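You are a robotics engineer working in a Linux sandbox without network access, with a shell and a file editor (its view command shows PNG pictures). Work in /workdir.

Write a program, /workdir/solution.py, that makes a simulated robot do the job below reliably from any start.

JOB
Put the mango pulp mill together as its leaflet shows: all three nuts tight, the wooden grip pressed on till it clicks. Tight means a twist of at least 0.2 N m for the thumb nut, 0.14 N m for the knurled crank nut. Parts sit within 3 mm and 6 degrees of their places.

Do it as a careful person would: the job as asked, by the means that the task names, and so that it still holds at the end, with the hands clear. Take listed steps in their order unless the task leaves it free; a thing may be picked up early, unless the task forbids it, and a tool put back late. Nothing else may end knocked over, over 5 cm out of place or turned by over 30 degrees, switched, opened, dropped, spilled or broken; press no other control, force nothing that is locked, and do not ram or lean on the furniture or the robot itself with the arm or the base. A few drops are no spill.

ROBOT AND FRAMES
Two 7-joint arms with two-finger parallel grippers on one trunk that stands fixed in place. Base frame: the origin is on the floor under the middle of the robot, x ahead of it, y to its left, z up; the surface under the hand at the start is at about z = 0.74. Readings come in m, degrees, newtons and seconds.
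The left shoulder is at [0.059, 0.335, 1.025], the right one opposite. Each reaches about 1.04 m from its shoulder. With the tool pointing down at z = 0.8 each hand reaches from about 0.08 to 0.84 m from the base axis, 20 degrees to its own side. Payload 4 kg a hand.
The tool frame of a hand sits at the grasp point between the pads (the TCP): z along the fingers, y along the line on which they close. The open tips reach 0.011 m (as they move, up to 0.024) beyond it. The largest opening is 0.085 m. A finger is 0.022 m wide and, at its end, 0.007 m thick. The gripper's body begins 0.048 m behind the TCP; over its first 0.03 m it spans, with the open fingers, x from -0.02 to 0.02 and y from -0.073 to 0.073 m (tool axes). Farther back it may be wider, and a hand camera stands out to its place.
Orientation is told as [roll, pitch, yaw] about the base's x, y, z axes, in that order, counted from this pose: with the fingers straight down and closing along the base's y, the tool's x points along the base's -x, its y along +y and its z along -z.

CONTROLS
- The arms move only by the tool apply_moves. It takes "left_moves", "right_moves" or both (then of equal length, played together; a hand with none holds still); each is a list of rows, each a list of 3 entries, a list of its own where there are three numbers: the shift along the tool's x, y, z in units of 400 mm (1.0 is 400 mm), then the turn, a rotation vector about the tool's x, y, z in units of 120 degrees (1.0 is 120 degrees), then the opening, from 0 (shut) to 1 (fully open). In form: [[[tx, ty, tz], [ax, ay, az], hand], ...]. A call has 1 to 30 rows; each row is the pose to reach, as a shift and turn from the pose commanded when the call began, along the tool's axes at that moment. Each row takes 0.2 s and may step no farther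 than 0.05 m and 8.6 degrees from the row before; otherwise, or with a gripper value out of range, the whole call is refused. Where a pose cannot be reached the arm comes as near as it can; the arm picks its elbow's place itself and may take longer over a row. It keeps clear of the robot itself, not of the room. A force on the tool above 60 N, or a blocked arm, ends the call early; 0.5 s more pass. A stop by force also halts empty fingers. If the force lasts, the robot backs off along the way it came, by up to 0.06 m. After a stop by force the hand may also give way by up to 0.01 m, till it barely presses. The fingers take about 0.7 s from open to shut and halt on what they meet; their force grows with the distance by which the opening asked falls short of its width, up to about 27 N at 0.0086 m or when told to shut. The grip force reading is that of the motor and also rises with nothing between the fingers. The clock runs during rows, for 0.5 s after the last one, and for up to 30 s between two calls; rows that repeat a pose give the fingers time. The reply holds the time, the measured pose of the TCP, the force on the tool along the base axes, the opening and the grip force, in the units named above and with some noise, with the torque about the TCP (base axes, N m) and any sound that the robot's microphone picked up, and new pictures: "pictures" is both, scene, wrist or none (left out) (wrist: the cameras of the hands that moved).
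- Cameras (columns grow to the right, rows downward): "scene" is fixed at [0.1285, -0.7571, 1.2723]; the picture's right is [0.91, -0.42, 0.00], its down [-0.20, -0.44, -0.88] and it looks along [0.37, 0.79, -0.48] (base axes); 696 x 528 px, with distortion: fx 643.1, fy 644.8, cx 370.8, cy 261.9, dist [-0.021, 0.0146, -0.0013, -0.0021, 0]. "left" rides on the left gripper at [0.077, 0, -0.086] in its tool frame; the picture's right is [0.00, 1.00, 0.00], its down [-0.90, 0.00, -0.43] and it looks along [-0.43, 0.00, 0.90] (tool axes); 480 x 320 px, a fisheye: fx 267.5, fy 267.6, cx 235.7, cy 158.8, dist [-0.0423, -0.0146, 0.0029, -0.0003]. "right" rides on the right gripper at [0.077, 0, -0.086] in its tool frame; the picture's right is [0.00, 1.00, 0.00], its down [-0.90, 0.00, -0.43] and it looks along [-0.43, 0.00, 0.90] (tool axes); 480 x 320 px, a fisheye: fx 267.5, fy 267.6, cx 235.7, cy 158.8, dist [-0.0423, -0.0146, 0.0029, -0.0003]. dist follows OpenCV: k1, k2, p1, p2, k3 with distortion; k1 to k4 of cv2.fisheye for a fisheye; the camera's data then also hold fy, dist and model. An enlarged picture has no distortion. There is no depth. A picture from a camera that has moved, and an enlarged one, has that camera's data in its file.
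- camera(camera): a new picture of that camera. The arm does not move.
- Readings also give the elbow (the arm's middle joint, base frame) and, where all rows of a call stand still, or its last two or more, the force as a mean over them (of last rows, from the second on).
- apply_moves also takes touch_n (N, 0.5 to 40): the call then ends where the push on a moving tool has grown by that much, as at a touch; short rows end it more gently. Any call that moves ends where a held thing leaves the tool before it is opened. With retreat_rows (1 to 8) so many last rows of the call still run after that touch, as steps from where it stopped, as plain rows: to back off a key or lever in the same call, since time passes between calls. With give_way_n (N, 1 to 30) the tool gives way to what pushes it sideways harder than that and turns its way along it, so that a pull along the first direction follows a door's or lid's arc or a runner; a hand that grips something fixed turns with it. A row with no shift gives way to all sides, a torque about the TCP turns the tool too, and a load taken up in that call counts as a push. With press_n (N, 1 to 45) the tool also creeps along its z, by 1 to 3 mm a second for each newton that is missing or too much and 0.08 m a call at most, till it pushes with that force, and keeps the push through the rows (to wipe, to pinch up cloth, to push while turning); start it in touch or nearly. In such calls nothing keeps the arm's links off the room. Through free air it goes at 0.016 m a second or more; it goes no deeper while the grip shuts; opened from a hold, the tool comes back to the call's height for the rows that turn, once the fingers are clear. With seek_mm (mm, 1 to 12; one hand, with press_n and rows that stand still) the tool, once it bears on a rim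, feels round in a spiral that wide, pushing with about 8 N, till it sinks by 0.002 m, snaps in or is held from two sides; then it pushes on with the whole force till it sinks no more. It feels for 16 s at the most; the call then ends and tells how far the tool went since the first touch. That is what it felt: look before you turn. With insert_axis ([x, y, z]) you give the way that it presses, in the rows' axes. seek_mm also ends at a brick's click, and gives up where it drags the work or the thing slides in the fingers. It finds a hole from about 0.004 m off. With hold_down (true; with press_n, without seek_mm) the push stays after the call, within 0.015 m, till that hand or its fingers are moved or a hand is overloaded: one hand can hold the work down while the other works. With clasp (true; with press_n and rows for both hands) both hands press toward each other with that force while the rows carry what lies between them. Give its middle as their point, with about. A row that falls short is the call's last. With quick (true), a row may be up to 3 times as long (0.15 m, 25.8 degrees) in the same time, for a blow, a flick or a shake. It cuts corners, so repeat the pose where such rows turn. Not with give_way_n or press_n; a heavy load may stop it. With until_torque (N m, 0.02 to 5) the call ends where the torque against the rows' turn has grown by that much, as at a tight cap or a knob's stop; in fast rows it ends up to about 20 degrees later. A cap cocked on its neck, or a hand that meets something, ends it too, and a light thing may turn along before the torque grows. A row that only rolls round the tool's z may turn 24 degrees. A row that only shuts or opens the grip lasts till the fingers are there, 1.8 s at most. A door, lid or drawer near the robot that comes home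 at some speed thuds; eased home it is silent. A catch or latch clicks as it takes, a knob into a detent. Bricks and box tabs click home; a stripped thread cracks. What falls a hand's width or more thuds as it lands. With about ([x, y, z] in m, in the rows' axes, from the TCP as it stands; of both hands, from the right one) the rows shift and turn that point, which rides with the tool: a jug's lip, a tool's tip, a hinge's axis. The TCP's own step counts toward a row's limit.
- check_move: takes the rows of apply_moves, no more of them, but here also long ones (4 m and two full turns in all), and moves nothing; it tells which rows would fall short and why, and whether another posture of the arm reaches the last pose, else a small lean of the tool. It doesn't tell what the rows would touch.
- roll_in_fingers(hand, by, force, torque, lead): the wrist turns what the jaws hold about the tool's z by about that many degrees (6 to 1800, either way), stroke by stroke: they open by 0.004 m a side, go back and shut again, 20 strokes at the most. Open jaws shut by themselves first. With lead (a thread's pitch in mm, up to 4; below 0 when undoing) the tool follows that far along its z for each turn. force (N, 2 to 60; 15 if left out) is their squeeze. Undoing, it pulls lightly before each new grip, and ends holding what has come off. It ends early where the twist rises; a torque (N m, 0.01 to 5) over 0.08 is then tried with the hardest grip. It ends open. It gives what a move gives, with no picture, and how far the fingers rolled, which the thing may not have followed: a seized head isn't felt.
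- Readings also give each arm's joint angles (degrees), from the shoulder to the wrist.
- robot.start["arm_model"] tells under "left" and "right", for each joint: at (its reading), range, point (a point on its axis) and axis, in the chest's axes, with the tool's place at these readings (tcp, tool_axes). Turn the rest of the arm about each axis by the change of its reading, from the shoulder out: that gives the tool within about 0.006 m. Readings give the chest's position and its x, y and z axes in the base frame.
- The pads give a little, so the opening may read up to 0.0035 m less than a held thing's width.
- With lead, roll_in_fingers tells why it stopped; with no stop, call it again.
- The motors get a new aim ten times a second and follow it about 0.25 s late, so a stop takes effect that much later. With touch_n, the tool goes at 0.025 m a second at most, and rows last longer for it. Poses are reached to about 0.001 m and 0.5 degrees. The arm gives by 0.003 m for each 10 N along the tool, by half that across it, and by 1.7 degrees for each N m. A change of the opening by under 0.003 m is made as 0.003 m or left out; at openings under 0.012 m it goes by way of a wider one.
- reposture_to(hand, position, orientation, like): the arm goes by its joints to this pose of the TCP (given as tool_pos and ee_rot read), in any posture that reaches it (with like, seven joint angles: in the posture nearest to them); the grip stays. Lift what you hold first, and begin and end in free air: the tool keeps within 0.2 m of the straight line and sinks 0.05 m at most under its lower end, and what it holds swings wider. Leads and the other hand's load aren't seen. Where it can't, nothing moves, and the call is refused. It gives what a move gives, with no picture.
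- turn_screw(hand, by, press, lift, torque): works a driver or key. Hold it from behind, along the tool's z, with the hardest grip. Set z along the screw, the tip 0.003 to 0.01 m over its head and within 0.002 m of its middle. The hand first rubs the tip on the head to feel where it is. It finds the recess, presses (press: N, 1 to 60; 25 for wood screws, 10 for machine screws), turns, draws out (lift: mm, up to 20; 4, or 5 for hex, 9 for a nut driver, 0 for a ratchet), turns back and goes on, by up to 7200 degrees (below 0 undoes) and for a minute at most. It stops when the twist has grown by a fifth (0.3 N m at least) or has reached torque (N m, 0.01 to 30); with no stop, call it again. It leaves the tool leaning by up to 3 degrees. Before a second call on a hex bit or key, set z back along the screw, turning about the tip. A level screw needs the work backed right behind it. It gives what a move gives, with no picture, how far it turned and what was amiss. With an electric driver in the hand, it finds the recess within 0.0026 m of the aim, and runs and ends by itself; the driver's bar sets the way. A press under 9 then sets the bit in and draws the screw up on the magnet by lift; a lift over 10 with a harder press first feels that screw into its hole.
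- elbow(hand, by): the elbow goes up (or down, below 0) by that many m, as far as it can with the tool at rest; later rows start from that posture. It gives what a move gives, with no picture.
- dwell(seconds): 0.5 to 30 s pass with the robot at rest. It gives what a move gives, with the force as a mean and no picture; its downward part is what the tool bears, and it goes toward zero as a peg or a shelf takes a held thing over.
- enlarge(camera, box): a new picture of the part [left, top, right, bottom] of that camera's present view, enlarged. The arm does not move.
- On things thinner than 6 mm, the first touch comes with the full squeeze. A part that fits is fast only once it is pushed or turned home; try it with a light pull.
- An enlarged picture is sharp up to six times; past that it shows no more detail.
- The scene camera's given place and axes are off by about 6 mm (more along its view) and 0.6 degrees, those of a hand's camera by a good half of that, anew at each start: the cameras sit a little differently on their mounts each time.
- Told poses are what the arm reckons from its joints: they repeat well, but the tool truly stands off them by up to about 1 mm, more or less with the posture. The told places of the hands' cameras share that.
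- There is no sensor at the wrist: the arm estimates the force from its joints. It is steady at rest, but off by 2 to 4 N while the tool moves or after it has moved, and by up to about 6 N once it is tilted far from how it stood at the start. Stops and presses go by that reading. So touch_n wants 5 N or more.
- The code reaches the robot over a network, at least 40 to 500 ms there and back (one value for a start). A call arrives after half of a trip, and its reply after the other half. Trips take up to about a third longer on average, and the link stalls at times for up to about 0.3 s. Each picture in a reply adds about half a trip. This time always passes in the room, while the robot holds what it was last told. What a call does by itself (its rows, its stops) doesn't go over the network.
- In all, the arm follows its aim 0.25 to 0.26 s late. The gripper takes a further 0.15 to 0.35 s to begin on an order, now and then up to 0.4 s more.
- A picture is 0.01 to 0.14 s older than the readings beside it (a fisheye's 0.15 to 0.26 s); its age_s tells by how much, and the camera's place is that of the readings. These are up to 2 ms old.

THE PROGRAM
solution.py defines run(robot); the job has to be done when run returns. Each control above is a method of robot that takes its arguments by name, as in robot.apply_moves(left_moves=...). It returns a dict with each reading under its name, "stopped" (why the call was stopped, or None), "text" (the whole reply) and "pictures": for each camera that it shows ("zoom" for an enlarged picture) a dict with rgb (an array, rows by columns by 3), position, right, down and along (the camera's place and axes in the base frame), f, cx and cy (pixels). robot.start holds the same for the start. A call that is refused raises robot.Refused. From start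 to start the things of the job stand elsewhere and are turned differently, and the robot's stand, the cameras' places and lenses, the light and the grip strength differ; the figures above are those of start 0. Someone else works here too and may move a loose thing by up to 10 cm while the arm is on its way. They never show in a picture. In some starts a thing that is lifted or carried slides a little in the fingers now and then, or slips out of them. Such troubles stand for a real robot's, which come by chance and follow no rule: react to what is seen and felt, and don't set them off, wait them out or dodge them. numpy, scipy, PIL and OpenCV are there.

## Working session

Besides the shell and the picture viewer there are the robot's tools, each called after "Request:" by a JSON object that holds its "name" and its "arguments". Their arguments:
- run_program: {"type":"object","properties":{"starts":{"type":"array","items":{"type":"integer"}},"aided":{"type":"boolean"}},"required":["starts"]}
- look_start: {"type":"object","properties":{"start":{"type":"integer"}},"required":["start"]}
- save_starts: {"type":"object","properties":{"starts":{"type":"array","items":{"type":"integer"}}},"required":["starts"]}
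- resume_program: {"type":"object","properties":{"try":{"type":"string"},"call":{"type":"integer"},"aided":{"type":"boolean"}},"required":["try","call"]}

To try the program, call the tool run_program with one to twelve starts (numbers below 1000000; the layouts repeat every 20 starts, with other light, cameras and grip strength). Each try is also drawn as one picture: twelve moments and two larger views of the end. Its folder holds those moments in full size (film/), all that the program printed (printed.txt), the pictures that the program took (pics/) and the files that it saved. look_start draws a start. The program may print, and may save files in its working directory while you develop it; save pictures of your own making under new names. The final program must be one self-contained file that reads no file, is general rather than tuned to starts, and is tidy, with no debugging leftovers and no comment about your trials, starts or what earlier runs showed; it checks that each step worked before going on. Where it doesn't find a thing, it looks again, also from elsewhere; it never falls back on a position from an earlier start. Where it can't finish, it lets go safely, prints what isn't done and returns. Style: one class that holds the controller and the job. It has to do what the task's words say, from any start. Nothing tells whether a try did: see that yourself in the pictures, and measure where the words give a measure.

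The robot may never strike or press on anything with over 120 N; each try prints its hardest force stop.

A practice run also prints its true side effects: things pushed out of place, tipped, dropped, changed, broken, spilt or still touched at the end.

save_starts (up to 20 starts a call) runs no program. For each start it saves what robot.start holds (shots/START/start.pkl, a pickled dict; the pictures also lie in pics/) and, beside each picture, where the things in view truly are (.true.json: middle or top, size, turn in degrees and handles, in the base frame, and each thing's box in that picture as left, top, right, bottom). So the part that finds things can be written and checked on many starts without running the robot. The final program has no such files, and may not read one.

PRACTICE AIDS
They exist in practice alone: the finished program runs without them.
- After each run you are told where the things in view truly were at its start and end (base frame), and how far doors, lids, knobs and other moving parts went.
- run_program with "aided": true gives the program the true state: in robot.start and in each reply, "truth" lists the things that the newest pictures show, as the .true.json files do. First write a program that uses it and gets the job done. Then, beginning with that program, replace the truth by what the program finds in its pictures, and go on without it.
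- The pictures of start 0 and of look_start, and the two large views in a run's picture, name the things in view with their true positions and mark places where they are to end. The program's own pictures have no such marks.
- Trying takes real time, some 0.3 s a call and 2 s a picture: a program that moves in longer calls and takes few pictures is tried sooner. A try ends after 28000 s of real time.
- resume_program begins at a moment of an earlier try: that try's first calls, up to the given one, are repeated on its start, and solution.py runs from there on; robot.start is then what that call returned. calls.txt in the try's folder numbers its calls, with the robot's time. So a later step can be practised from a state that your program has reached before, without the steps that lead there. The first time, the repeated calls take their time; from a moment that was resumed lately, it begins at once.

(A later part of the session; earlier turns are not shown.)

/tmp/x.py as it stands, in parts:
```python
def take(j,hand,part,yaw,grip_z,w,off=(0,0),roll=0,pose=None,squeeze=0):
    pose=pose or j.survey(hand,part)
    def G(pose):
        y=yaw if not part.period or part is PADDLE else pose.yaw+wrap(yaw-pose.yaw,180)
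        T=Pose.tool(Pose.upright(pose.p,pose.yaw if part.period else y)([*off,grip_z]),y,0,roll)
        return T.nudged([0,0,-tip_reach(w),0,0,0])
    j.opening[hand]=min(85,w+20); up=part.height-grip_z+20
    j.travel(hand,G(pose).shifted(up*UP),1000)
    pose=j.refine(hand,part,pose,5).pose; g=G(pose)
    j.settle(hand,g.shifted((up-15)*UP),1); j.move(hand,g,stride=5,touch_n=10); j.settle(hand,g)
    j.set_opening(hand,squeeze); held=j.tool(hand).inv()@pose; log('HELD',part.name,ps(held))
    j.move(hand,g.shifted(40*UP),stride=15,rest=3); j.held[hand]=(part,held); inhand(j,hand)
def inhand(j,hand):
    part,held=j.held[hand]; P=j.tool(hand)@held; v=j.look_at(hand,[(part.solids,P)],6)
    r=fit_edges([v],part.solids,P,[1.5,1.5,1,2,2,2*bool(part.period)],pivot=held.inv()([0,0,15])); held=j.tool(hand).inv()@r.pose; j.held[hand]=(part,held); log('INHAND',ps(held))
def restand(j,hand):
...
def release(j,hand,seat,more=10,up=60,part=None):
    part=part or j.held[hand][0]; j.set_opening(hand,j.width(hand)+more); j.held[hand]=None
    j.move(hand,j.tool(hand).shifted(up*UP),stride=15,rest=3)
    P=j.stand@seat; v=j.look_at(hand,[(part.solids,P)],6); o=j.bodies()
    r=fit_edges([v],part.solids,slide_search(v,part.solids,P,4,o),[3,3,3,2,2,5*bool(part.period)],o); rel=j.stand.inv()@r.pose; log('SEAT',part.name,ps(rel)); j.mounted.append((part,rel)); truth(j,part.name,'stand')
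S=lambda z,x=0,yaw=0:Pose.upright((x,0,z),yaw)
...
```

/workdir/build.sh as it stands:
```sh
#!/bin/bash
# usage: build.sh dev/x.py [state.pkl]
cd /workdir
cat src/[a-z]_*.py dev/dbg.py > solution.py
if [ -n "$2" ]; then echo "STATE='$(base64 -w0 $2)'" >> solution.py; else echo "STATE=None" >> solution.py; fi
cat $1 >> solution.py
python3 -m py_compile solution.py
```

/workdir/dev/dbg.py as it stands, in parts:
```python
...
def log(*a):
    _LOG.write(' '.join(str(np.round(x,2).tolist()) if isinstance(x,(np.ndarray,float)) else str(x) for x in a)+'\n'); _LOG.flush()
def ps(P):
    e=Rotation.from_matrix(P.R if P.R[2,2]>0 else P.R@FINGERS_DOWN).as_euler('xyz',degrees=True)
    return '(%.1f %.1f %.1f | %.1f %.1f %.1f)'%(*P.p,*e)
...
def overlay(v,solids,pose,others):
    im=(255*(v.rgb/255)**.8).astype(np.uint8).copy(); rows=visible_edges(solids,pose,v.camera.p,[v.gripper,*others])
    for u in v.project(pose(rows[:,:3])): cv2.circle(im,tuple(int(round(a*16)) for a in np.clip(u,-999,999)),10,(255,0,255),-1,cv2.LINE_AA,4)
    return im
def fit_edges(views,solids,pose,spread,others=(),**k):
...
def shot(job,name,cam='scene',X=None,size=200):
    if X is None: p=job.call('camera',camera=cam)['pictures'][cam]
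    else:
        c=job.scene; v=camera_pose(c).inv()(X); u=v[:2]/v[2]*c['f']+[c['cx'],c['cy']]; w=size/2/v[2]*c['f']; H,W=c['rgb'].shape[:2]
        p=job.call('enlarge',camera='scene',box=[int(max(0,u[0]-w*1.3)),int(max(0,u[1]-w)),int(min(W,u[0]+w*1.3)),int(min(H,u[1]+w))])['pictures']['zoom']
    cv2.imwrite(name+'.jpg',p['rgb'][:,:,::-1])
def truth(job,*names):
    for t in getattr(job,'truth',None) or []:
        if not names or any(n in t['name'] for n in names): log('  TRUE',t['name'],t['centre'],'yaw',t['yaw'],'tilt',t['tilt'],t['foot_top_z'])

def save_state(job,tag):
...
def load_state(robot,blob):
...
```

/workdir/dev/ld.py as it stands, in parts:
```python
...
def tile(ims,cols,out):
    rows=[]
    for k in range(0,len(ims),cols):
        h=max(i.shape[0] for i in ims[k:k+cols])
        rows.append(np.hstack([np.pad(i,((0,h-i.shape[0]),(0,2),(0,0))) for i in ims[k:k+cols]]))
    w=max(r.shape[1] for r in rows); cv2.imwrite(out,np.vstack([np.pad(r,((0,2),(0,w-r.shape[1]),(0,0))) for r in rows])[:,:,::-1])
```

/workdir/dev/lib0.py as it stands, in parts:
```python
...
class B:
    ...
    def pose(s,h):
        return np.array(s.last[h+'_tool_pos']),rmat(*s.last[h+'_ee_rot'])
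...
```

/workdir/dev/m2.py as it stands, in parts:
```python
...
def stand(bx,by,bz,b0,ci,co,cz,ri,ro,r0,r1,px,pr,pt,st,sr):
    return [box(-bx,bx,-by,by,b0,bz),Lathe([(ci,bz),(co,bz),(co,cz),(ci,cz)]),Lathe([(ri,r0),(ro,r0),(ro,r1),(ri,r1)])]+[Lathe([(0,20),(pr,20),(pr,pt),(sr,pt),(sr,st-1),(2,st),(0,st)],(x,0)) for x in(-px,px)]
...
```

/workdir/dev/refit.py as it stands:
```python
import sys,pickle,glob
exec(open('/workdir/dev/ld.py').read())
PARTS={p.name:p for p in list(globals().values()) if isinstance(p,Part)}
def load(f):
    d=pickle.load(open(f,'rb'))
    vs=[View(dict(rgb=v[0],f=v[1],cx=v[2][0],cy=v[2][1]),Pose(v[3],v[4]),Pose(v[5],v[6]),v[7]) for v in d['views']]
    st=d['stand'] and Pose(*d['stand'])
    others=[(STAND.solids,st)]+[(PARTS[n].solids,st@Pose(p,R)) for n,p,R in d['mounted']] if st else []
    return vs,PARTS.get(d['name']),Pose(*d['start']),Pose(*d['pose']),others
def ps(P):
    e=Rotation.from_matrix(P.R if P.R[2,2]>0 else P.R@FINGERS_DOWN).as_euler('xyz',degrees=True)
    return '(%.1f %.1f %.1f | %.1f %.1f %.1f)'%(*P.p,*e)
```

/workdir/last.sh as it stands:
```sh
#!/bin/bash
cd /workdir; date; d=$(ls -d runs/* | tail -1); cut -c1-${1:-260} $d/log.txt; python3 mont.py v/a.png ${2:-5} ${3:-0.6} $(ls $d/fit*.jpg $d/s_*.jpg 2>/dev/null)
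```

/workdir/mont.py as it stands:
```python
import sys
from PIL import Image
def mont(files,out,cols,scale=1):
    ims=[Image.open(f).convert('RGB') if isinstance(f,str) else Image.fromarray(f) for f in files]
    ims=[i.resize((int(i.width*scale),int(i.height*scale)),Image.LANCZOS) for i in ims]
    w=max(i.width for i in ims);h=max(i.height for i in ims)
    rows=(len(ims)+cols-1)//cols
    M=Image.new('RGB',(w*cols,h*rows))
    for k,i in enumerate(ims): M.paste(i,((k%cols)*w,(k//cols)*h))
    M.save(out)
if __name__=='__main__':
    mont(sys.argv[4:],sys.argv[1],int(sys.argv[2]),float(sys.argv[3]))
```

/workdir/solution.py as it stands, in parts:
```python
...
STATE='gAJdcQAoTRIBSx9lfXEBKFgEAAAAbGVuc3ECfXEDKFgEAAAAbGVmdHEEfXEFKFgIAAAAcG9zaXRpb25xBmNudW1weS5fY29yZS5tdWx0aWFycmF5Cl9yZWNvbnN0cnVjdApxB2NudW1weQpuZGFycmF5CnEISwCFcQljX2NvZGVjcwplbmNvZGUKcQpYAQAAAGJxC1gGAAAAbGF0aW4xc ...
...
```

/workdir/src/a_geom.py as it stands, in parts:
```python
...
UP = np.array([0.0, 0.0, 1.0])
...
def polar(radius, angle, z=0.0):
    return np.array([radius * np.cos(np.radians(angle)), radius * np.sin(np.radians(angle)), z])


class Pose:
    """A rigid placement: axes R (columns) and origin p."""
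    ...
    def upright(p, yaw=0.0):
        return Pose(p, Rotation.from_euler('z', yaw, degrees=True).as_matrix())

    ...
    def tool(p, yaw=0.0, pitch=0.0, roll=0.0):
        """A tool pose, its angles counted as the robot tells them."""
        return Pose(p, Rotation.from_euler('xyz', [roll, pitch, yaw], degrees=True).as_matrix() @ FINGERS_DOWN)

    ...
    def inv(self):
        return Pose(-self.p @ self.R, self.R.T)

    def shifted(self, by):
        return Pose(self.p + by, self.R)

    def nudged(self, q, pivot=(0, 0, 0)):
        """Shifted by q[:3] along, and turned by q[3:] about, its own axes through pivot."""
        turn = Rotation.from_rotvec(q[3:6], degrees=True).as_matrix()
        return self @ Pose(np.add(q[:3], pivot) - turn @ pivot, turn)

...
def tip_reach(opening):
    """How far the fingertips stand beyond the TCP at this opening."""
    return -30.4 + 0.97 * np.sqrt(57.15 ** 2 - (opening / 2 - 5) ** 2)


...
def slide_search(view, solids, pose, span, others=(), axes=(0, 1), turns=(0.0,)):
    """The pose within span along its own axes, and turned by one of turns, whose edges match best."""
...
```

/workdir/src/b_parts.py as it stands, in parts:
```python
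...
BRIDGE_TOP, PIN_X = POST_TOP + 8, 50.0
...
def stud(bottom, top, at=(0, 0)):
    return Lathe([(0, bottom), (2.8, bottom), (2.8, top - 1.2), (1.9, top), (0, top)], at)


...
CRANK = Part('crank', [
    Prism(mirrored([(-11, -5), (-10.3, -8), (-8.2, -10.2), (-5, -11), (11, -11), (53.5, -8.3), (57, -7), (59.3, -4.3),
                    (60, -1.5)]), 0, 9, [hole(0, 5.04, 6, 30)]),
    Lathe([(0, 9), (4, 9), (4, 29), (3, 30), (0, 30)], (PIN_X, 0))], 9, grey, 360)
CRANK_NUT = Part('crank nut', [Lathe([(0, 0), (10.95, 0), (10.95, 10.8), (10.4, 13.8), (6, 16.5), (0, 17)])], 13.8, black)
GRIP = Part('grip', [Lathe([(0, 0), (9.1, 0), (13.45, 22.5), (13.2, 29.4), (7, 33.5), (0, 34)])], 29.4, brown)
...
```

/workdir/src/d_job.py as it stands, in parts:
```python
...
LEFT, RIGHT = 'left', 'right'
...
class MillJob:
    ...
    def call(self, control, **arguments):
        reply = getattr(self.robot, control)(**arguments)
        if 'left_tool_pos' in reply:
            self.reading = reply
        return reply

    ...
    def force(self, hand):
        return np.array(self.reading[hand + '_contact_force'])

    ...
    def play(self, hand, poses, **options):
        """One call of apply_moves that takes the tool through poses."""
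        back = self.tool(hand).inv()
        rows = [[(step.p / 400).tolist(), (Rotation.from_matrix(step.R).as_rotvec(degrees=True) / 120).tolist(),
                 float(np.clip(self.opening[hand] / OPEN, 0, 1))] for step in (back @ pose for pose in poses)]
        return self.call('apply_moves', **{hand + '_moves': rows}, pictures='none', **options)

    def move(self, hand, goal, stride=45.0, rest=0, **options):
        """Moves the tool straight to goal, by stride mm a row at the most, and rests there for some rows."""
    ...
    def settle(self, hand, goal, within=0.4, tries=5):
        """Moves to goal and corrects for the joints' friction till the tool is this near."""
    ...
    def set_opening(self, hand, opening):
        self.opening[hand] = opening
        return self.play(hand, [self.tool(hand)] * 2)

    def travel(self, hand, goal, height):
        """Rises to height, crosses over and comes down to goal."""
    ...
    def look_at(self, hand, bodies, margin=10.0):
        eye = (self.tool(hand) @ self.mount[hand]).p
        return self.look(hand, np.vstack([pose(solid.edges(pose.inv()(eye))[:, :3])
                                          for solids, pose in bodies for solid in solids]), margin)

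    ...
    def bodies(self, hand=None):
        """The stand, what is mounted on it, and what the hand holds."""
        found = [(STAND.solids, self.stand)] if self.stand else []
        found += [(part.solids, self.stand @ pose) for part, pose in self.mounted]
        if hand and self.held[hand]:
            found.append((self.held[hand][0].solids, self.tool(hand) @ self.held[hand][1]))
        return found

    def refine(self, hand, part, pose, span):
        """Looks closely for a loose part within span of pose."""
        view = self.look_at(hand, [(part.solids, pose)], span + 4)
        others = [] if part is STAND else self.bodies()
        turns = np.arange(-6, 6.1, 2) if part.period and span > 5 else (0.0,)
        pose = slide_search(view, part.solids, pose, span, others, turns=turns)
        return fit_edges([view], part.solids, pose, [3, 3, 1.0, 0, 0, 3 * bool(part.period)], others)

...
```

```bash
cd /workdir; ./last.sh 240 5 0.6 | grep -v "tray"
```

```text
  #275 t828 r apply  (505.4 -10.4 947.0 | -0.3 -0.1 114.2) F [-0.6, 0.0, -1.1] Mz 0.03 w 36.3 j7 -94
  #276 t831 r apply  (505.0 -9.6 1006.5 | -0.3 -0.1 114.2) F [-2.2, -0.9, -0.6] Mz 0.01 w 36.3 j7 -95
  FIT32 crank (507.0 -14.8 921.3 | -0.3 2.5 113.1) d [0.35, -0.89, 1.33] sup 0.63 n 225
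SEAT crank (1.3 -3.0 181.3 | -0.3 2.5 120.2)
  TRUE pulp mill stand [0.506, -0.012, 0.832] yaw -7.0 tilt 0 [0.74, 0.924]
  TRUE mill crank [0.495, 0.013, 0.932] yaw 113.0 tilt 10 [0.911, 0.952]
  TRUE knurled crank nut [0.385, -0.332, 0.752] yaw -92.0 tilt 0 [0.744, 0.761]
  TRUE crank grip [0.444, -0.349, 0.761] yaw -92.0 tilt 0 [0.744, 0.778]
  #278 t833 r apply  (505.8 -9.9 1090.7 | 0.1 -0.2 114.1) F [-1.7, -2.1, 0.3] Mz -0.04 w 36.3 j7 -96
  #279 t838 r apply  (435.3 -200.2 1090.5 | 0.2 -0.1 -85.8) F [0.4, -1.7, -0.3] Mz -0.01 w 36.3 j7 73
  #280 t842 r apply  (399.1 -289.8 1089.9 | 0.2 0.2 -10.3) F [-1.6, -2.3, 0.2] Mz 0.04 w 36.3 j7 162
  FIT33 crank nut (385.9 -331.7 743.6 | 0.0 0.0 0.0) d [0.6, -0.23, -0.43] sup 0.74 n 93
  #283 t844 r apply  (386.2 -332.5 999.7 | 0.0 0.0 -29.8) F [-2.0, -0.3, 3.1] Mz 0.1 w 42.5 j7 150
  #284 t847 r apply  (385.7 -331.4 805.5 | -0.1 -0.2 -30.1) F [-2.8, -1.2, -1.0] Mz 0.09 w 42.5 j7 143
  FIT34 crank nut (385.9 -332.3 743.2 | 0.0 0.0 0.0) d [0.02, -0.21, -0.34] sup 0.95 n 83
  #286 t849 r apply  (386.7 -332.9 789.9 | -0.1 -0.2 -30.1) F [-2.6, -1.3, 0.6] Mz 0.08 w 42.5 j7 142
  #287 t850 r apply  (386.3 -332.5 790.0 | -0.2 0.3 -29.6) F [0.1, -1.5, -0.3] Mz 0.0 w 42.5 j7 143
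  #288 t851 r apply  (386.2 -332.6 790.1 | 0.4 -0.2 -30.1) F [-1.3, -1.7, 2.1] Mz 0.09 w 42.5 j7 143
  #289 t853 r apply  (386.3 -332.5 790.0 | -0.2 0.3 -30.1) F [-0.7, -0.2, 1.7] Mz 0.03 w 42.5 j7 143
  #290 t854 r apply  (385.2 -332.1 790.2 | -0.1 -0.2 -30.1) F [-0.8, -0.9, 0.7] Mz -0.01 w 42.5 j7 142
  #291 t855 r apply {'touch_n': 10} (385.7 -331.9 770.1 | -0.1 -0.2 -30.1) F [-1.4, 0.3, -0.6] Mz -0.06 w 42.5 j7 141
  #292 t856 r apply  (386.5 -332.6 771.1 | 0.3 0.4 -29.6) F [-1.2, -0.6, -0.7] Mz 0.1 w 42.5 j7 142
  #293 t858 r apply  (385.9 -332.0 771.0 | -0.1 -0.2 -30.1) F [-0.1, -1.4, -1.7] Mz 0.07 w 42.5 j7 141
  #294 t859 r apply  (385.9 -332.0 771.1 | -0.1 -0.2 -30.1) F [-0.2, -1.4, -1.5] Mz 0.07 w 21.6 j7 141
HELD crank nut (-0.1 -0.2 27.9 | -0.2 0.1 -30.1)
  #295 t861 r apply  (385.8 -332.4 811.0 | -0.1 -0.2 -30.1) F [-1.4, -0.4, -0.1] Mz 0.03 w 21.6 j7 142
  FIT35 crank nut (386.7 -333.0 782.5 | -0.8 -0.8 0.0) d [0.87, -0.34, -0.68] sup 0.90 n 50
INHAND (-1.0 -0.0 28.5 | 0.7 -0.7 -30.1)
STATE 296 cnut_held
  #297 t864 r apply  (386.2 -332.6 1003.7 | -0.1 0.1 -30.2) F [-1.2, -0.8, -0.9] Mz -0.06 w 21.6 j7 149
  #298 t866 r apply  (504.7 -11.4 1004.3 | 0.5 1.0 -59.8) F [-1.7, -0.6, -1.0] Mz -0.02 w 21.6 j7 80
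  #299 t868 r apply  (506.2 -11.8 993.5 | 0.0 0.7 -59.8) F [-1.0, -3.6, -0.6] Mz 0.05 w 21.6 j7 80
  FIT36 stand (507.0 -11.5 740.0 | 0.0 0.0 -6.9) d [0.24, 0.26, 0.01] sup 0.80 n 197
  FIT37 crank nut (506.6 -12.5 964.7 | -0.5 -0.5 -29.7) d [0.08, -0.17, -0.21] sup 0.94 n 50
INHAND (-1.2 -0.1 28.8 | 0.9 -1.1 -30.1)
GOAL (506.8 -11.1 963.8 | 0.2 1.4 -60.0)
  #302 t871 r apply  (506.6 -11.0 972.0 | 0.2 1.4 -60.3) F [-0.7, -0.6, -0.5] Mz 0.14 w 21.6 j7 80
  #303 t874 r apply {'touch_n': 7} (507.2 -10.6 966.4 | 0.2 1.4 -60.3) F [0.1, -1.4, 1.1] Mz 0.09 w 21.6 j7 80 stopped in row 10 (right hand): TOUCH
END [0.42, 0.52, 2.61]
STATE 303 cnut_on
  #304 t879 l apply  (418.9 197.4 1080.7 | 0.4 66.9 103.2) F [-0.7, 0.9, 2.5] Mz -0.02 w 29.9 j7 138
  #305 t881 l apply  (421.2 186.8 1080.4 | -0.9 75.4 112.2) F [-1.4, 1.7, 2.1] Mz 0.01 w 29.9 j7 150
  #306 t884 l apply  (452.7 113.0 948.4 | 0.4 75.0 113.7) F [-1.2, 2.1, 2.1] Mz -0.21 w 29.9 j7 175
JOINTS [9.7, 43.9, 29.8, 139.1, -100.4, 94.6, 175.2] [0.3511, 0.2861, 1.3261]
  FIT38 crank (505.1 -11.2 921.6 | -0.4 2.5 112.9) d [-0.37, 0.42, 0.39] sup 0.54 n 247
  #308 t886 l apply  (470.8 71.6 947.8 | 0.4 75.0 113.7) F [-1.8, 1.0, 1.9] Mz -0.14 w 29.9 j7 171
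  #309 t888 l apply {'touch_n': 8} (480.7 49.3 948.7 | 0.4 75.0 113.7) F [-1.6, 0.7, 2.0] Mz 0.27 w 29.9 j7 169
  #310 t890 l apply  (480.7 49.2 948.7 | 0.3 75.1 113.7) F [-1.5, 0.7, 2.0] Mz 0.27 w 10.8 j7 169
STATE 312 fork
  #313 t914 r roll_ {'by': 900, 'lead': 1.0, 'torque': 0.22} (506.7 -9.7 963.9 | -1.8 0.4 -149.9) F [-1.4, -2.1, 0.6] Mz 0.07 w 0.0 j7 -2 fingers rolled: 270.0 strokes: 2 stopped: the grip shut on nothing
  TRUE mill paddle [0.509, -0.02, 0.896] yaw -67.0 tilt 1 [0.853, 0.939]
  TRUE mill crank [0.495, 0.013, 0.932] yaw 113.0 tilt 9 [0.912, 0.952]
  TRUE knurled crank nut [0.51, 0.021, 0.861] yaw -104.0 tilt 180 [0.853, 0.87]
LF [-1.6, 0.8, 2.1] (480.7 49.2 948.7 | 0.3 75.0 113.7)
  #315 t916 l apply  (480.7 49.3 948.7 | 0.3 75.0 113.7) F [-1.7, 0.7, 2.2] Mz 0.28 w 29.9 j7 169
  #316 t918 l apply  (442.3 140.1 949.5 | 0.3 74.6 113.4) F [-1.4, 1.6, 1.2] Mz 0.08 w 29.9 j7 175
  #317 t920 l apply  (419.1 187.9 1079.3 | -1.2 75.3 112.1) F [-1.0, 1.3, 2.4] Mz 0.0 w 29.9 j7 153
  #318 t926 l apply  (401.3 332.1 1088.8 | -0.3 7.8 20.5) F [-0.7, -0.7, 1.3] Mz 0.03 w 29.9 j7 170
  #319 t927 l apply  (400.1 350.4 1089.7 | 0.3 0.1 10.3) F [0.3, -0.9, 1.5] Mz 0.12 w 29.9 j7 175
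  #320 t928 r apply  (506.7 -9.7 964.0 | -1.8 0.4 -149.9) F [-0.9, -2.3, -1.0] Mz 0.0 w 0.0 j7 -2
  #321 t931 r apply  (506.1 -9.6 1014.0 | -1.8 0.4 -149.9) F [-0.5, -0.3, 0.3] Mz 0.02 w 0.0 j7 -3
  FIT39 crank nut (510.4 -8.4 928.3 | -0.0 -0.3 -6.9) d [-0.2, -0.24, -0.7] sup 0.28 n 78
SEAT crank nut (3.0 3.4 188.3 | -0.0 -0.3 0.0)
  TRUE pulp mill stand [0.506, -0.012, 0.832] yaw -7.0 tilt 0 [0.74, 0.924]
  TRUE knurled crank nut [0.51, 0.021, 0.861] yaw -104.0 tilt 180 [0.853, 0.87]
STATE 322 cnut_tight
  #323 t932 r apply  (506.6 -10.3 1089.8 | -1.8 0.5 -149.9) F [0.0, -1.1, -1.2] Mz -0.01 w 0.0 j7 -3
  #324 t938 r apply  (400.0 -289.7 1090.4 | 0.0 0.0 -10.0) F [-0.2, -0.8, 1.2] Mz -0.03 w 0.0 j7 162
  FIT40 grip (444.5 -348.0 744.9 | 0.0 0.0 0.0) d [-0.14, 0.01, 0.9] sup 0.86 n 114
  #327 t940 r apply  (443.6 -348.3 999.8 | -0.2 0.2 -30.2) F [-1.7, 0.4, 0.0] Mz 0.07 w 46.9 j7 150
  #328 t943 r apply  (445.6 -346.9 823.5 | 0.2 -0.1 -30.1) F [-0.3, -1.6, -0.3] Mz 0.01 w 46.9 j7 148
  FIT41 grip (444.2 -348.9 744.6 | 0.0 0.0 0.0) d [0.1, -0.19, -0.31] sup 0.77 n 111
  #330 t945 r apply  (444.3 -349.8 807.9 | 0.2 -0.1 -29.6) F [-0.6, -0.7, -1.0] Mz 0.19 w 46.9 j7 148
  #331 t946 r apply  (444.1 -348.4 808.1 | -0.3 -0.1 -30.1) F [-1.4, -0.1, -2.8] Mz 0.21 w 46.9 j7 147
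  #332 t948 r apply {'touch_n': 10} (444.5 -349.3 783.3 | 0.2 0.0 -30.0) F [1.4, -2.4, -1.5] Mz -0.01 w 46.9 j7 147
  #333 t949 r apply  (444.4 -349.2 782.6 | 0.2 0.0 -30.0) F [-0.1, -1.7, 0.0] Mz 0.0 w 46.9 j7 147
  #334 t951 r apply  (443.6 -348.8 782.6 | -0.2 -0.1 -30.0) F [-2.3, -0.5, -0.5] Mz 0.0 w 26.8 j7 147
HELD grip (-0.5 0.4 38.0 | -0.2 -0.0 -30.0)
  #335 t953 r apply  (444.7 -348.8 823.4 | -0.2 0.4 -30.0) F [-0.7, -0.5, -1.0] Mz 0.0 w 26.8 j7 149
  FIT42 grip (444.4 -348.5 784.8 | 0.4 0.2 -0.0) d [-0.69, 0.21, -0.58] sup 0.79 n 87
INHAND (0.2 0.2 38.6 | -0.4 -0.2 -30.0)
  #337 t955 r apply  (444.4 -349.8 1017.6 | -0.2 0.3 -30.0) F [-1.1, -0.7, 1.2] Mz 0.07 w 26.8 j7 151
  #338 t960 r apply  (474.7 -69.7 1018.3 | -0.9 1.9 172.4) F [-0.7, -1.5, -0.7] Mz 0.08 w 26.8 j7 -36
  #339 t964 r apply  (487.3 33.6 1017.6 | -0.8 2.6 113.0) F [0.3, -3.4, -0.5] Mz 0.04 w 26.8 j7 -100
  FIT43 stand (505.4 -12.8 740.0 | 0.0 0.0 -7.1) d [0.06, 0.03, 0.0] sup 0.91 n 64
  FIT44 grip (488.1 32.1 979.0 | 1.3 1.9 143.0) d [-0.3, 0.11, -0.1] sup 0.77 n 86
INHAND (-0.1 0.4 38.7 | -0.7 -0.8 -30.0)
GOAL (484.9 32.7 987.7 | -1.4 2.8 113.2)
  #342 t967 r apply  (484.4 32.8 993.3 | -1.4 2.7 112.9) F [-0.3, -0.6, 0.5] Mz 0.03 w 26.8 j7 -100
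  #343 t968 r apply  (485.5 32.6 994.4 | -1.5 2.7 113.4) F [0.6, -0.8, -1.2] Mz 0.0 w 26.8 j7 -99
  #344 t970 r apply  (484.5 32.9 994.2 | -1.4 3.4 113.4) F [-0.2, -1.2, 0.2] Mz 0.09 w 26.8 j7 -100
  #345 t971 r apply  (485.2 32.6 993.3 | -1.5 2.7 113.4) F [-0.7, -1.7, -0.8] Mz 0.08 w 26.8 j7 -99
  #346 t976 r apply {'touch_n': 7} (485.3 32.9 972.7 | -1.3 2.8 113.0) F [0.0, 0.1, 4.2] Mz 0.07 w 26.4 j7 -100
  #347 t978 r apply {'touch_n': 7} (486.2 31.9 971.2 | -1.6 2.9 112.7) F [0.7, -1.9, 2.8] Mz -0.06 w 26.4 j7 -100 stopped in row 7 (right hand): TOUCH
END [1.26, -0.8, -16.54]
  TRUE mill crank [0.495, 0.015, 0.929] yaw 113.0 tilt 19 [0.904, 0.955]
  TRUE crank grip [0.486, 0.033, 0.951] yaw 53.0 tilt 15 [0.929, 0.972]
STATE 348 grip_on
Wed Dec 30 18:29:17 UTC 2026
```

View /workdir/v/a.png

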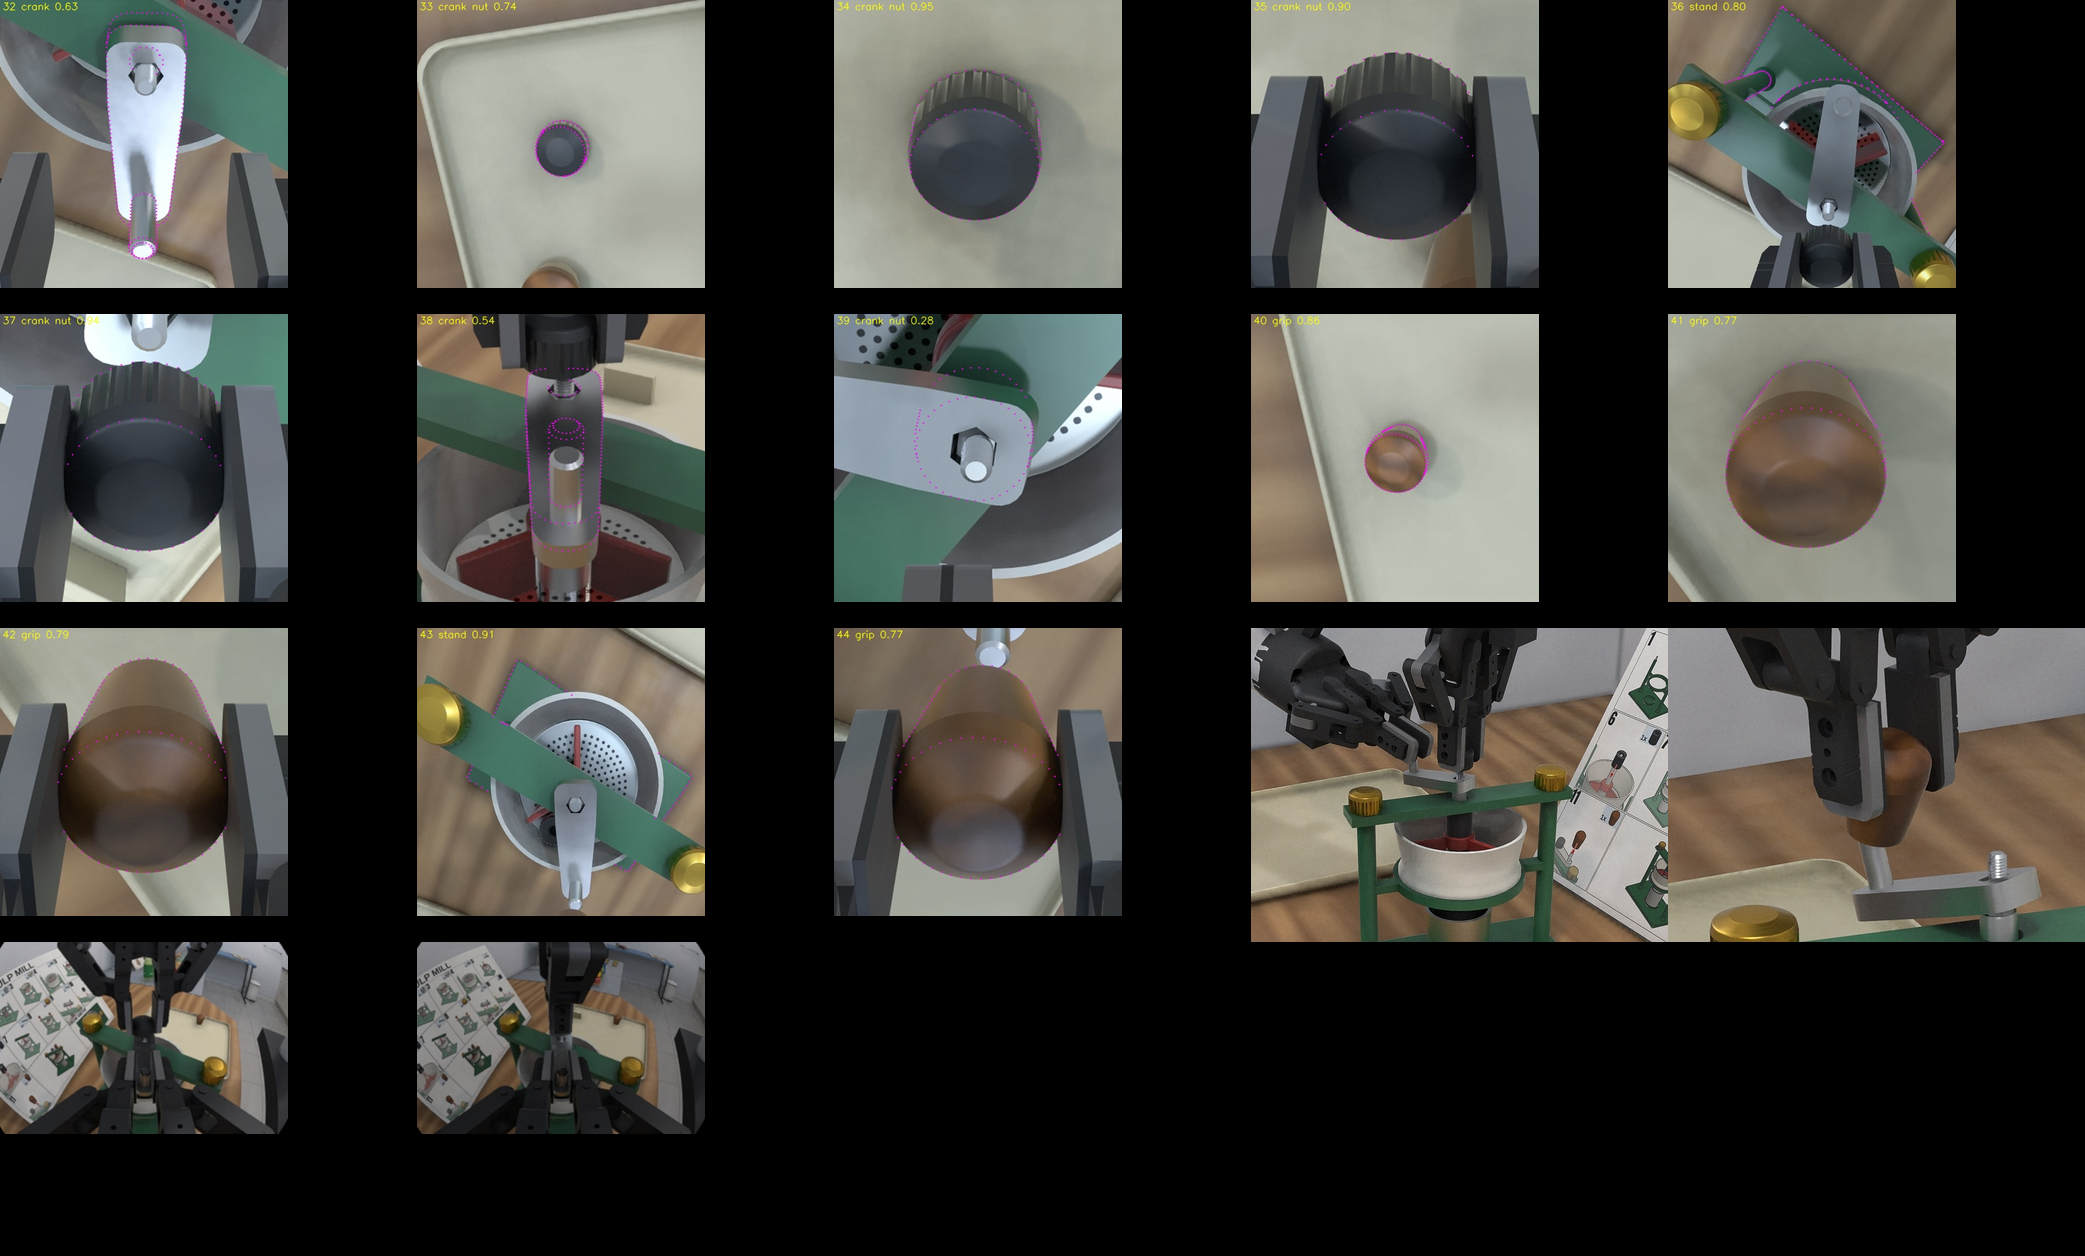

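```bash
cd /workdir; cat dev/dims.py; python3 - <<'E'
exec(open('/workdir/dev/refit.py').read())
ims=[]
for r,n in (('013',34),('013',35),('013',37),('012',20),('012',21),('013',42)):
    vs,part,s,p,o=load(f'/workdir/runs/{r}_start0/fit{n:03d}.pkl')
    ims.append(overlay(vs[0],[(part.solids,p)],k=1.4,gam=.55))
tile(ims,3,'/workdir/v/a.png')
E
```

```text
from ld import *
from scipy.spatial import cKDTree
def fitdims(views,build,d0,pose,spread,sig=2.,own=.4,reaches=(4,3,2,1.2,.8,.5,.4,.3),others=lambda i:(),poses=None):
    K=list(d0); d=dict(d0); n=len(views); sp=np.array(spread,float); q=np.zeros(6); e=np.zeros((n,3))
    base=poses or [pose]*n
    for reach in reaches:
      for it in range(2):
        A=[];b=[];W=[]
        for i,v in enumerate(views):
            P=base[i].nudged(q).shifted(e[i]); sol=build(**d); rows=visible_edges(sol,P,v.camera.p,[v.gripper,*others(i)]); rows=rows[v.shows(v.project(P(rows[:,:3])))]
            px,nm=v.lay(rows,P); w=max(2,reach*v.scale(P.p)); off,wt=v.nearest_edges(px,nm,w); J=np.zeros((len(rows),len(K)+6+3*n)); eye=P.inv()(v.camera.p)
            for j,k in enumerate(K):
                r2=np.vstack([s.edges(eye) for s in build(**{**d,k:d[k]+.01})]); dist,ix=cKDTree(r2[:,:6]).query(rows[:,:6])
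                J[:,j]=((v.project(P(r2[ix,:3]))-px)*nm).sum(1)/.01*(dist<.05)
            for j in range(6): J[:,len(K)+j]=((v.project(P.nudged(np.eye(6)[j]*.01)(rows[:,:3]))-px)*nm).sum(1)/.01
            for j in range(3): J[:,len(K)+6+3*i+j]=((v.project(P(rows[:,:3])+np.eye(3)[j]*.01)-px)*nm).sum(1)/.01
            A.append(J/(.35*w));b.append(off/(.35*w));W.append(wt)
        A=np.vstack(A);b=np.concatenate(b);W=np.concatenate(W)
        x0=np.r_[[d[k]-d0[k] for k in K],q,e.ravel()]; S=np.r_[[sig]*len(K),np.maximum(sp,1e-6),[own]*3*n]/2; dx=np.zeros(len(x0))
        for _ in range(8):
            w=W/(1+(A@dx-b)**2); dx=np.linalg.solve(A.T@(A*w[:,None])+np.diag(S**-2),A.T@(w*b)-x0/S**2)
        for j,k in enumerate(K): d[k]+=dx[j]
        q+=dx[len(K):len(K)+6]; e+=dx[len(K)+6:].reshape(n,3)
    Ps=[base[i].nudged(q).shifted(e[i]) for i in range(n)]
    print({k:round(float(x),2) for k,x in d.items()},Ps[0].p.round(1),round(Ps[0].yaw,2),'own',np.abs(e).max().round(2))
    return build(**d),Ps
```

View /workdir/v/a.png

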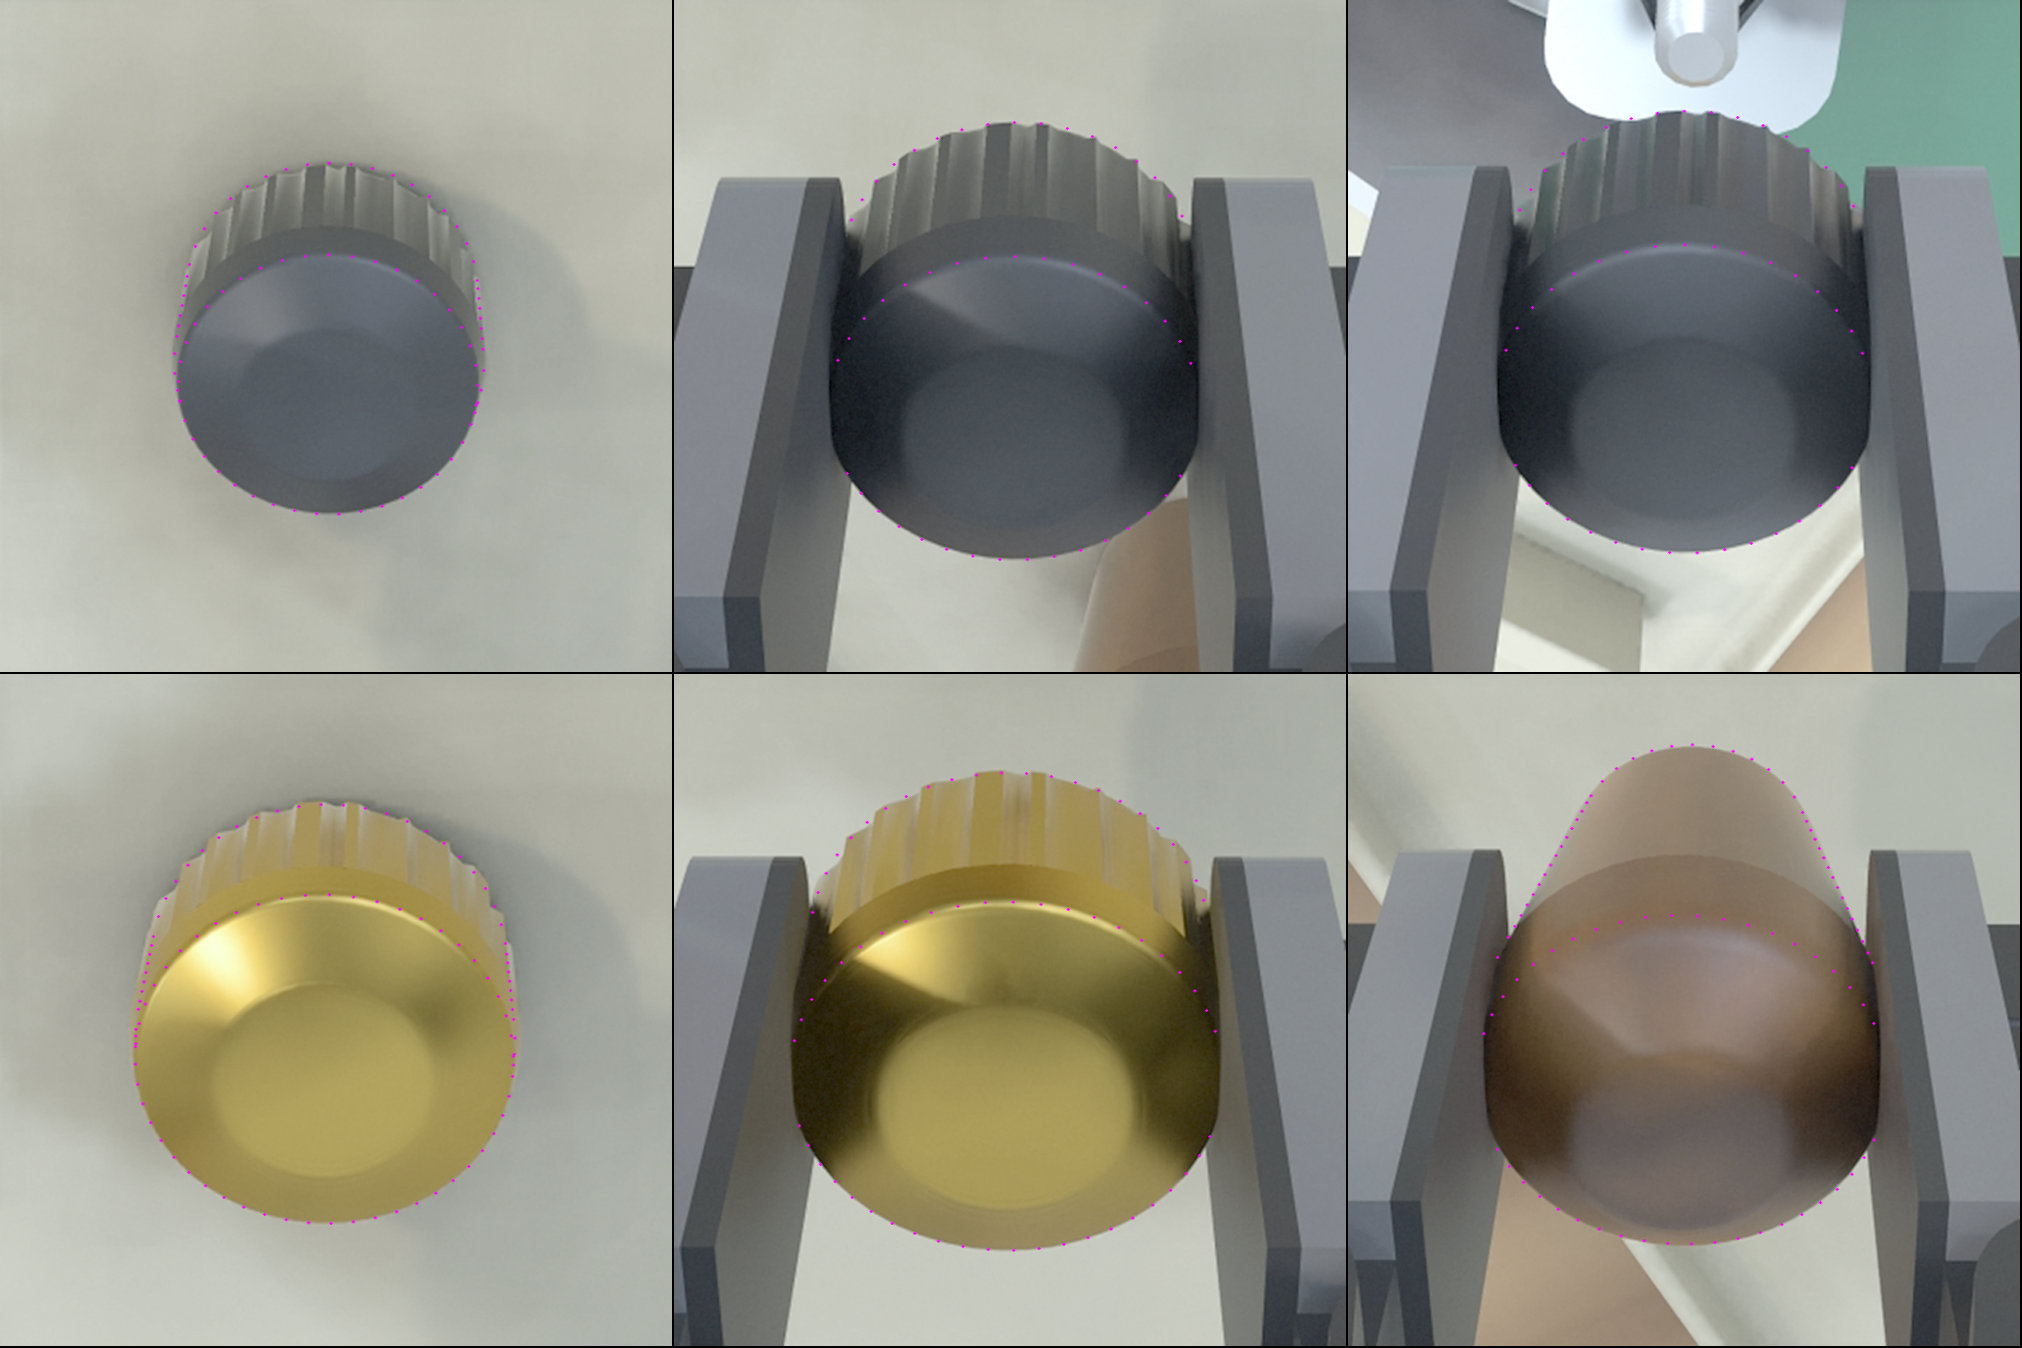

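```bash
cd /workdir; python3 - <<'E'
s=open('dev/p.py').read()
s=s.replace("pose=j.refine(hand,part,pose,5).pose; g=G(pose)","pose=j.refine(hand,part,pose,5).pose; pose.p[2]=part.rest; pose=fit_edges([j.look_at(hand,[(part.solids,pose)],5)],part.solids,pose,[2,2,0,0,0,2*bool(part.period)]).pose; g=G(pose)")
s=s.replace("[1.5,1.5,1,2,2,2*bool(part.period)]","[1.5,1.5,.1,.3,.3,2*bool(part.period)]")
open('dev/p.py','w').write(s)
E
cat > dev/x5.py <<'E'
def aim(j,hand,solids,P,o):
    v=j.look_at(hand,[(solids,P)],8)
    return fit_edges([v],solids,slide_search(v,solids,P,2.5,o),[1.5,1.5,0,0,0,0],o).pose
def run(robot):
    j=load_state(robot,STATE)
    j.set_opening(RIGHT,36); j.held[RIGHT]=None; j.move(RIGHT,j.tool(RIGHT).shifted(50*UP),stride=15,rest=3)
    C=(j.stand@S(180,0,120)).nudged([0,0,0,0,9,0],pivot=(5,0,0)); v=j.look_at(RIGHT,[(CRANK.solids,C)],8); o=j.bodies()
    C=fit_edges([v],CRANK.solids,C,[1,1,1,2,6,4],o,reaches=(4,2.5,1.6,1,.6,.4)).pose; j.mounted.append((CRANK,j.stand.inv()@C)); psi=C.yaw
    take(j,RIGHT,CRANK_NUT,-30,3,22); held=j.held[RIGHT][1]
    G=lambda P:Pose.upright(P,-60-(held.inv()).yaw)@held.inv()
    j.travel(RIGHT,G(j.stand([0,0,222])),1010); inhand(j,RIGHT); held=j.held[RIGHT][1]
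    P=aim(j,RIGHT,[stud(-10,0)],j.stand@S(200),j.bodies(RIGHT)); g=G(P.p); log('GOAL',ps(g))
    j.settle(RIGHT,g.shifted(3*UP)); j.move(RIGHT,g.shifted(-14*UP),stride=1.2,touch_n=7); log('END',j.tool(RIGHT).p-g.p); truth(j,'knurl')
    r=j.play(RIGHT,[j.tool(RIGHT)]*3,press_n=8,seek_mm=3); log('END',j.tool(RIGHT).p-g.p); truth(j,'knurl')
    save_state(j,'cnut_on')
    if j.tool(RIGHT).p[2]-g.p[2]>-2.5: return
    C=j.stand@S(180,0,psi-j.stand.yaw)
    F=Pose.tool(C([PIN_X-6,0,22.5]),psi+180,-75).nudged([0,0,-tip_reach(10),0,0,0]); out=polar(1,psi)
    j.opening[LEFT]=30
    j.move(LEFT,Pose.tool([400,290,1090],psi+180))
    j.move(LEFT,Pose([*(F.p+130*out)[:2],1060],F.R)); j.move(LEFT,F.shifted(70*out),rest=3); log('JOINTS',np.array(j.reading['left_joint angles']),j.reading['left_elbow'])
    j.settle(LEFT,F.shifted(25*out),1); j.move(LEFT,F,stride=4,touch_n=8); j.set_opening(LEFT,11); shot(j,'s_fork',X=C.p,size=300); shot(j,'s_l',cam='left'); save_state(j,'fork')
    for k in range(5):
        r=j.call('roll_in_fingers',hand=RIGHT,by=900,lead=1.0,torque=0.22); truth(j,'knurl','mill crank','paddle'); log('LF',j.force(LEFT),ps(j.tool(LEFT)))
        shot(j,f's_n{k}',X=C.p,size=120)
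        if r['stopped']: break
    j.set_opening(LEFT,30); j.move(LEFT,F.shifted(100*out),stride=15); j.move(LEFT,Pose([*(F.p+150*out)[:2],1080],F.R)); j.move(LEFT,Pose.tool([400,350,1090],psi+180))
    j.mounted[-1]=(CRANK,j.stand.inv()@C)
    release(j,RIGHT,S(189),0,50); save_state(j,'cnut_tight')
    take(j,RIGHT,GRIP,-30,14,26.5); held=j.held[RIGHT][1]
    G=lambda P:Pose.upright(P,psi-(held.inv()).yaw)@held.inv()
    j.travel(RIGHT,G(C([PIN_X,0,55])),1030); inhand(j,RIGHT); held=j.held[RIGHT][1]
    o=[b for b in j.bodies(RIGHT) if b[0] is not CRANK.solids]; v=j.look_at(RIGHT,[(CRANK.solids,C)],8)
    C=fit_edges([v],CRANK.solids,slide_search(v,CRANK.solids,C,1,o,turns=np.arange(-8,8.1,1)),[1,1,.2,1,1,5],o).pose
    g=G(C([PIN_X,0,30])); log('GOAL',ps(g))
    j.settle(RIGHT,g.shifted(3*UP)); j.move(RIGHT,g.shifted(-27*UP),stride=1.2,touch_n=7); log('END',j.tool(RIGHT).p-g.p); truth(j,'grip','mill crank'); save_state(j,'grip_on')
    for f in (12,20,30,45):
        r=j.play(RIGHT,[j.tool(RIGHT)]*10,press_n=f); log('END',j.tool(RIGHT).p-g.p); truth(j,'grip','mill crank','paddle','sieve','hopper'); shot(j,f's_g{f}',X=C([30,0,10]),size=140)
        if 'click' in r['text']: print(r['text'],[k for k in r]); break
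    j.set_opening(RIGHT,40); j.move(RIGHT,j.tool(RIGHT).shifted(60*UP),stride=15,rest=3);shot(j,f's_z',X=C([30,0,10]),size=140); j.call('dwell',seconds=1); truth(j)
E
cat dev/p.py dev/x5.py > /tmp/x.py; ./build.sh /tmp/x.py runs/012_start0/state_0274_crank_down.pkl
```

```text
(no output)
```

Request:
{"name": "resume_program", "arguments": {"try": "012_start0", "call": 274, "aided": true}}

```text
start 0: the program ran to its end; ended at 1174 s after 86 calls; force stops 0; side effects: none; picture: runs/014_start0/film.png
truly, at the start (base frame, m): pulp mill stand middle [0.506, -0.012, 0.832], turned -7.0 degrees; pulp cup middle [0.417, 0.249, 0.773], turned -90.0 degrees; mill hopper middle [0.572, 0.374, 0.779], turned -90.0 degrees; sieve disc middle [0.427, 0.374, 0.752], turned -90.0 degrees; mill paddle middle [0.547, 0.241, 0.787], turned -90.0 degrees; shaft sleeve middle [0.51, -0.181, 0.755], turned -92.0 degrees; mill bridge middle [0.582, -0.269, 0.772], turned -92.0 degrees; mill crank middle [0.507, -0.28, 0.759], turned -92.0 degrees; thumb nut middle [0.39, -0.182, 0.753], turned -92.0 degrees; thumb nut middle [0.388, -0.252, 0.753], turned -92.0 degrees; knurled crank nut middle [0.385, -0.332, 0.752], turned -92.0 degrees; crank grip middle [0.444, -0.349, 0.761], turned -92.0 degrees; mill bowl tray middle [0.502, 0.319, 0.747], turned -90.0 degrees; mill crank tray middle [0.482, -0.265, 0.754], turned -92.0 degrees; pulp mill leaflet middle [0.791, -0.051, 0.873], turned -83.0 degrees
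truly, at the end (base frame, m): pulp mill stand middle [0.506, -0.012, 0.832], turned -7.0 degrees; pulp cup middle [0.506, -0.012, 0.783], turned -82.0 degrees; mill hopper middle [0.506, -0.012, 0.854], turned -83.0 degrees; sieve disc middle [0.506, -0.013, 0.858], turned -84.0 degrees; mill paddle middle [0.507, -0.022, 0.896], turned -81.0 degrees; shaft sleeve middle [0.506, -0.012, 0.893], turned -126.0 degrees; mill bridge middle [0.506, -0.012, 0.909], turned 173.0 degrees; mill crank middle [0.498, 0.011, 0.935], turned 110.0 degrees; thumb nut middle [0.426, -0.002, 0.922], turned -125.0 degrees; thumb nut middle [0.585, -0.022, 0.922], turned -126.0 degrees; knurled crank nut middle [0.506, -0.012, 0.937], turned -172.0 degrees; crank grip middle [0.489, 0.035, 0.946], turned 58.0 degrees; pulp mill leaflet middle [0.791, -0.051, 0.873], turned -83.0 degrees; mill bowl tray middle [0.502, 0.319, 0.747], turned -90.0 degrees; mill crank tray middle [0.482, -0.265, 0.754], turned -92.0 degrees
```

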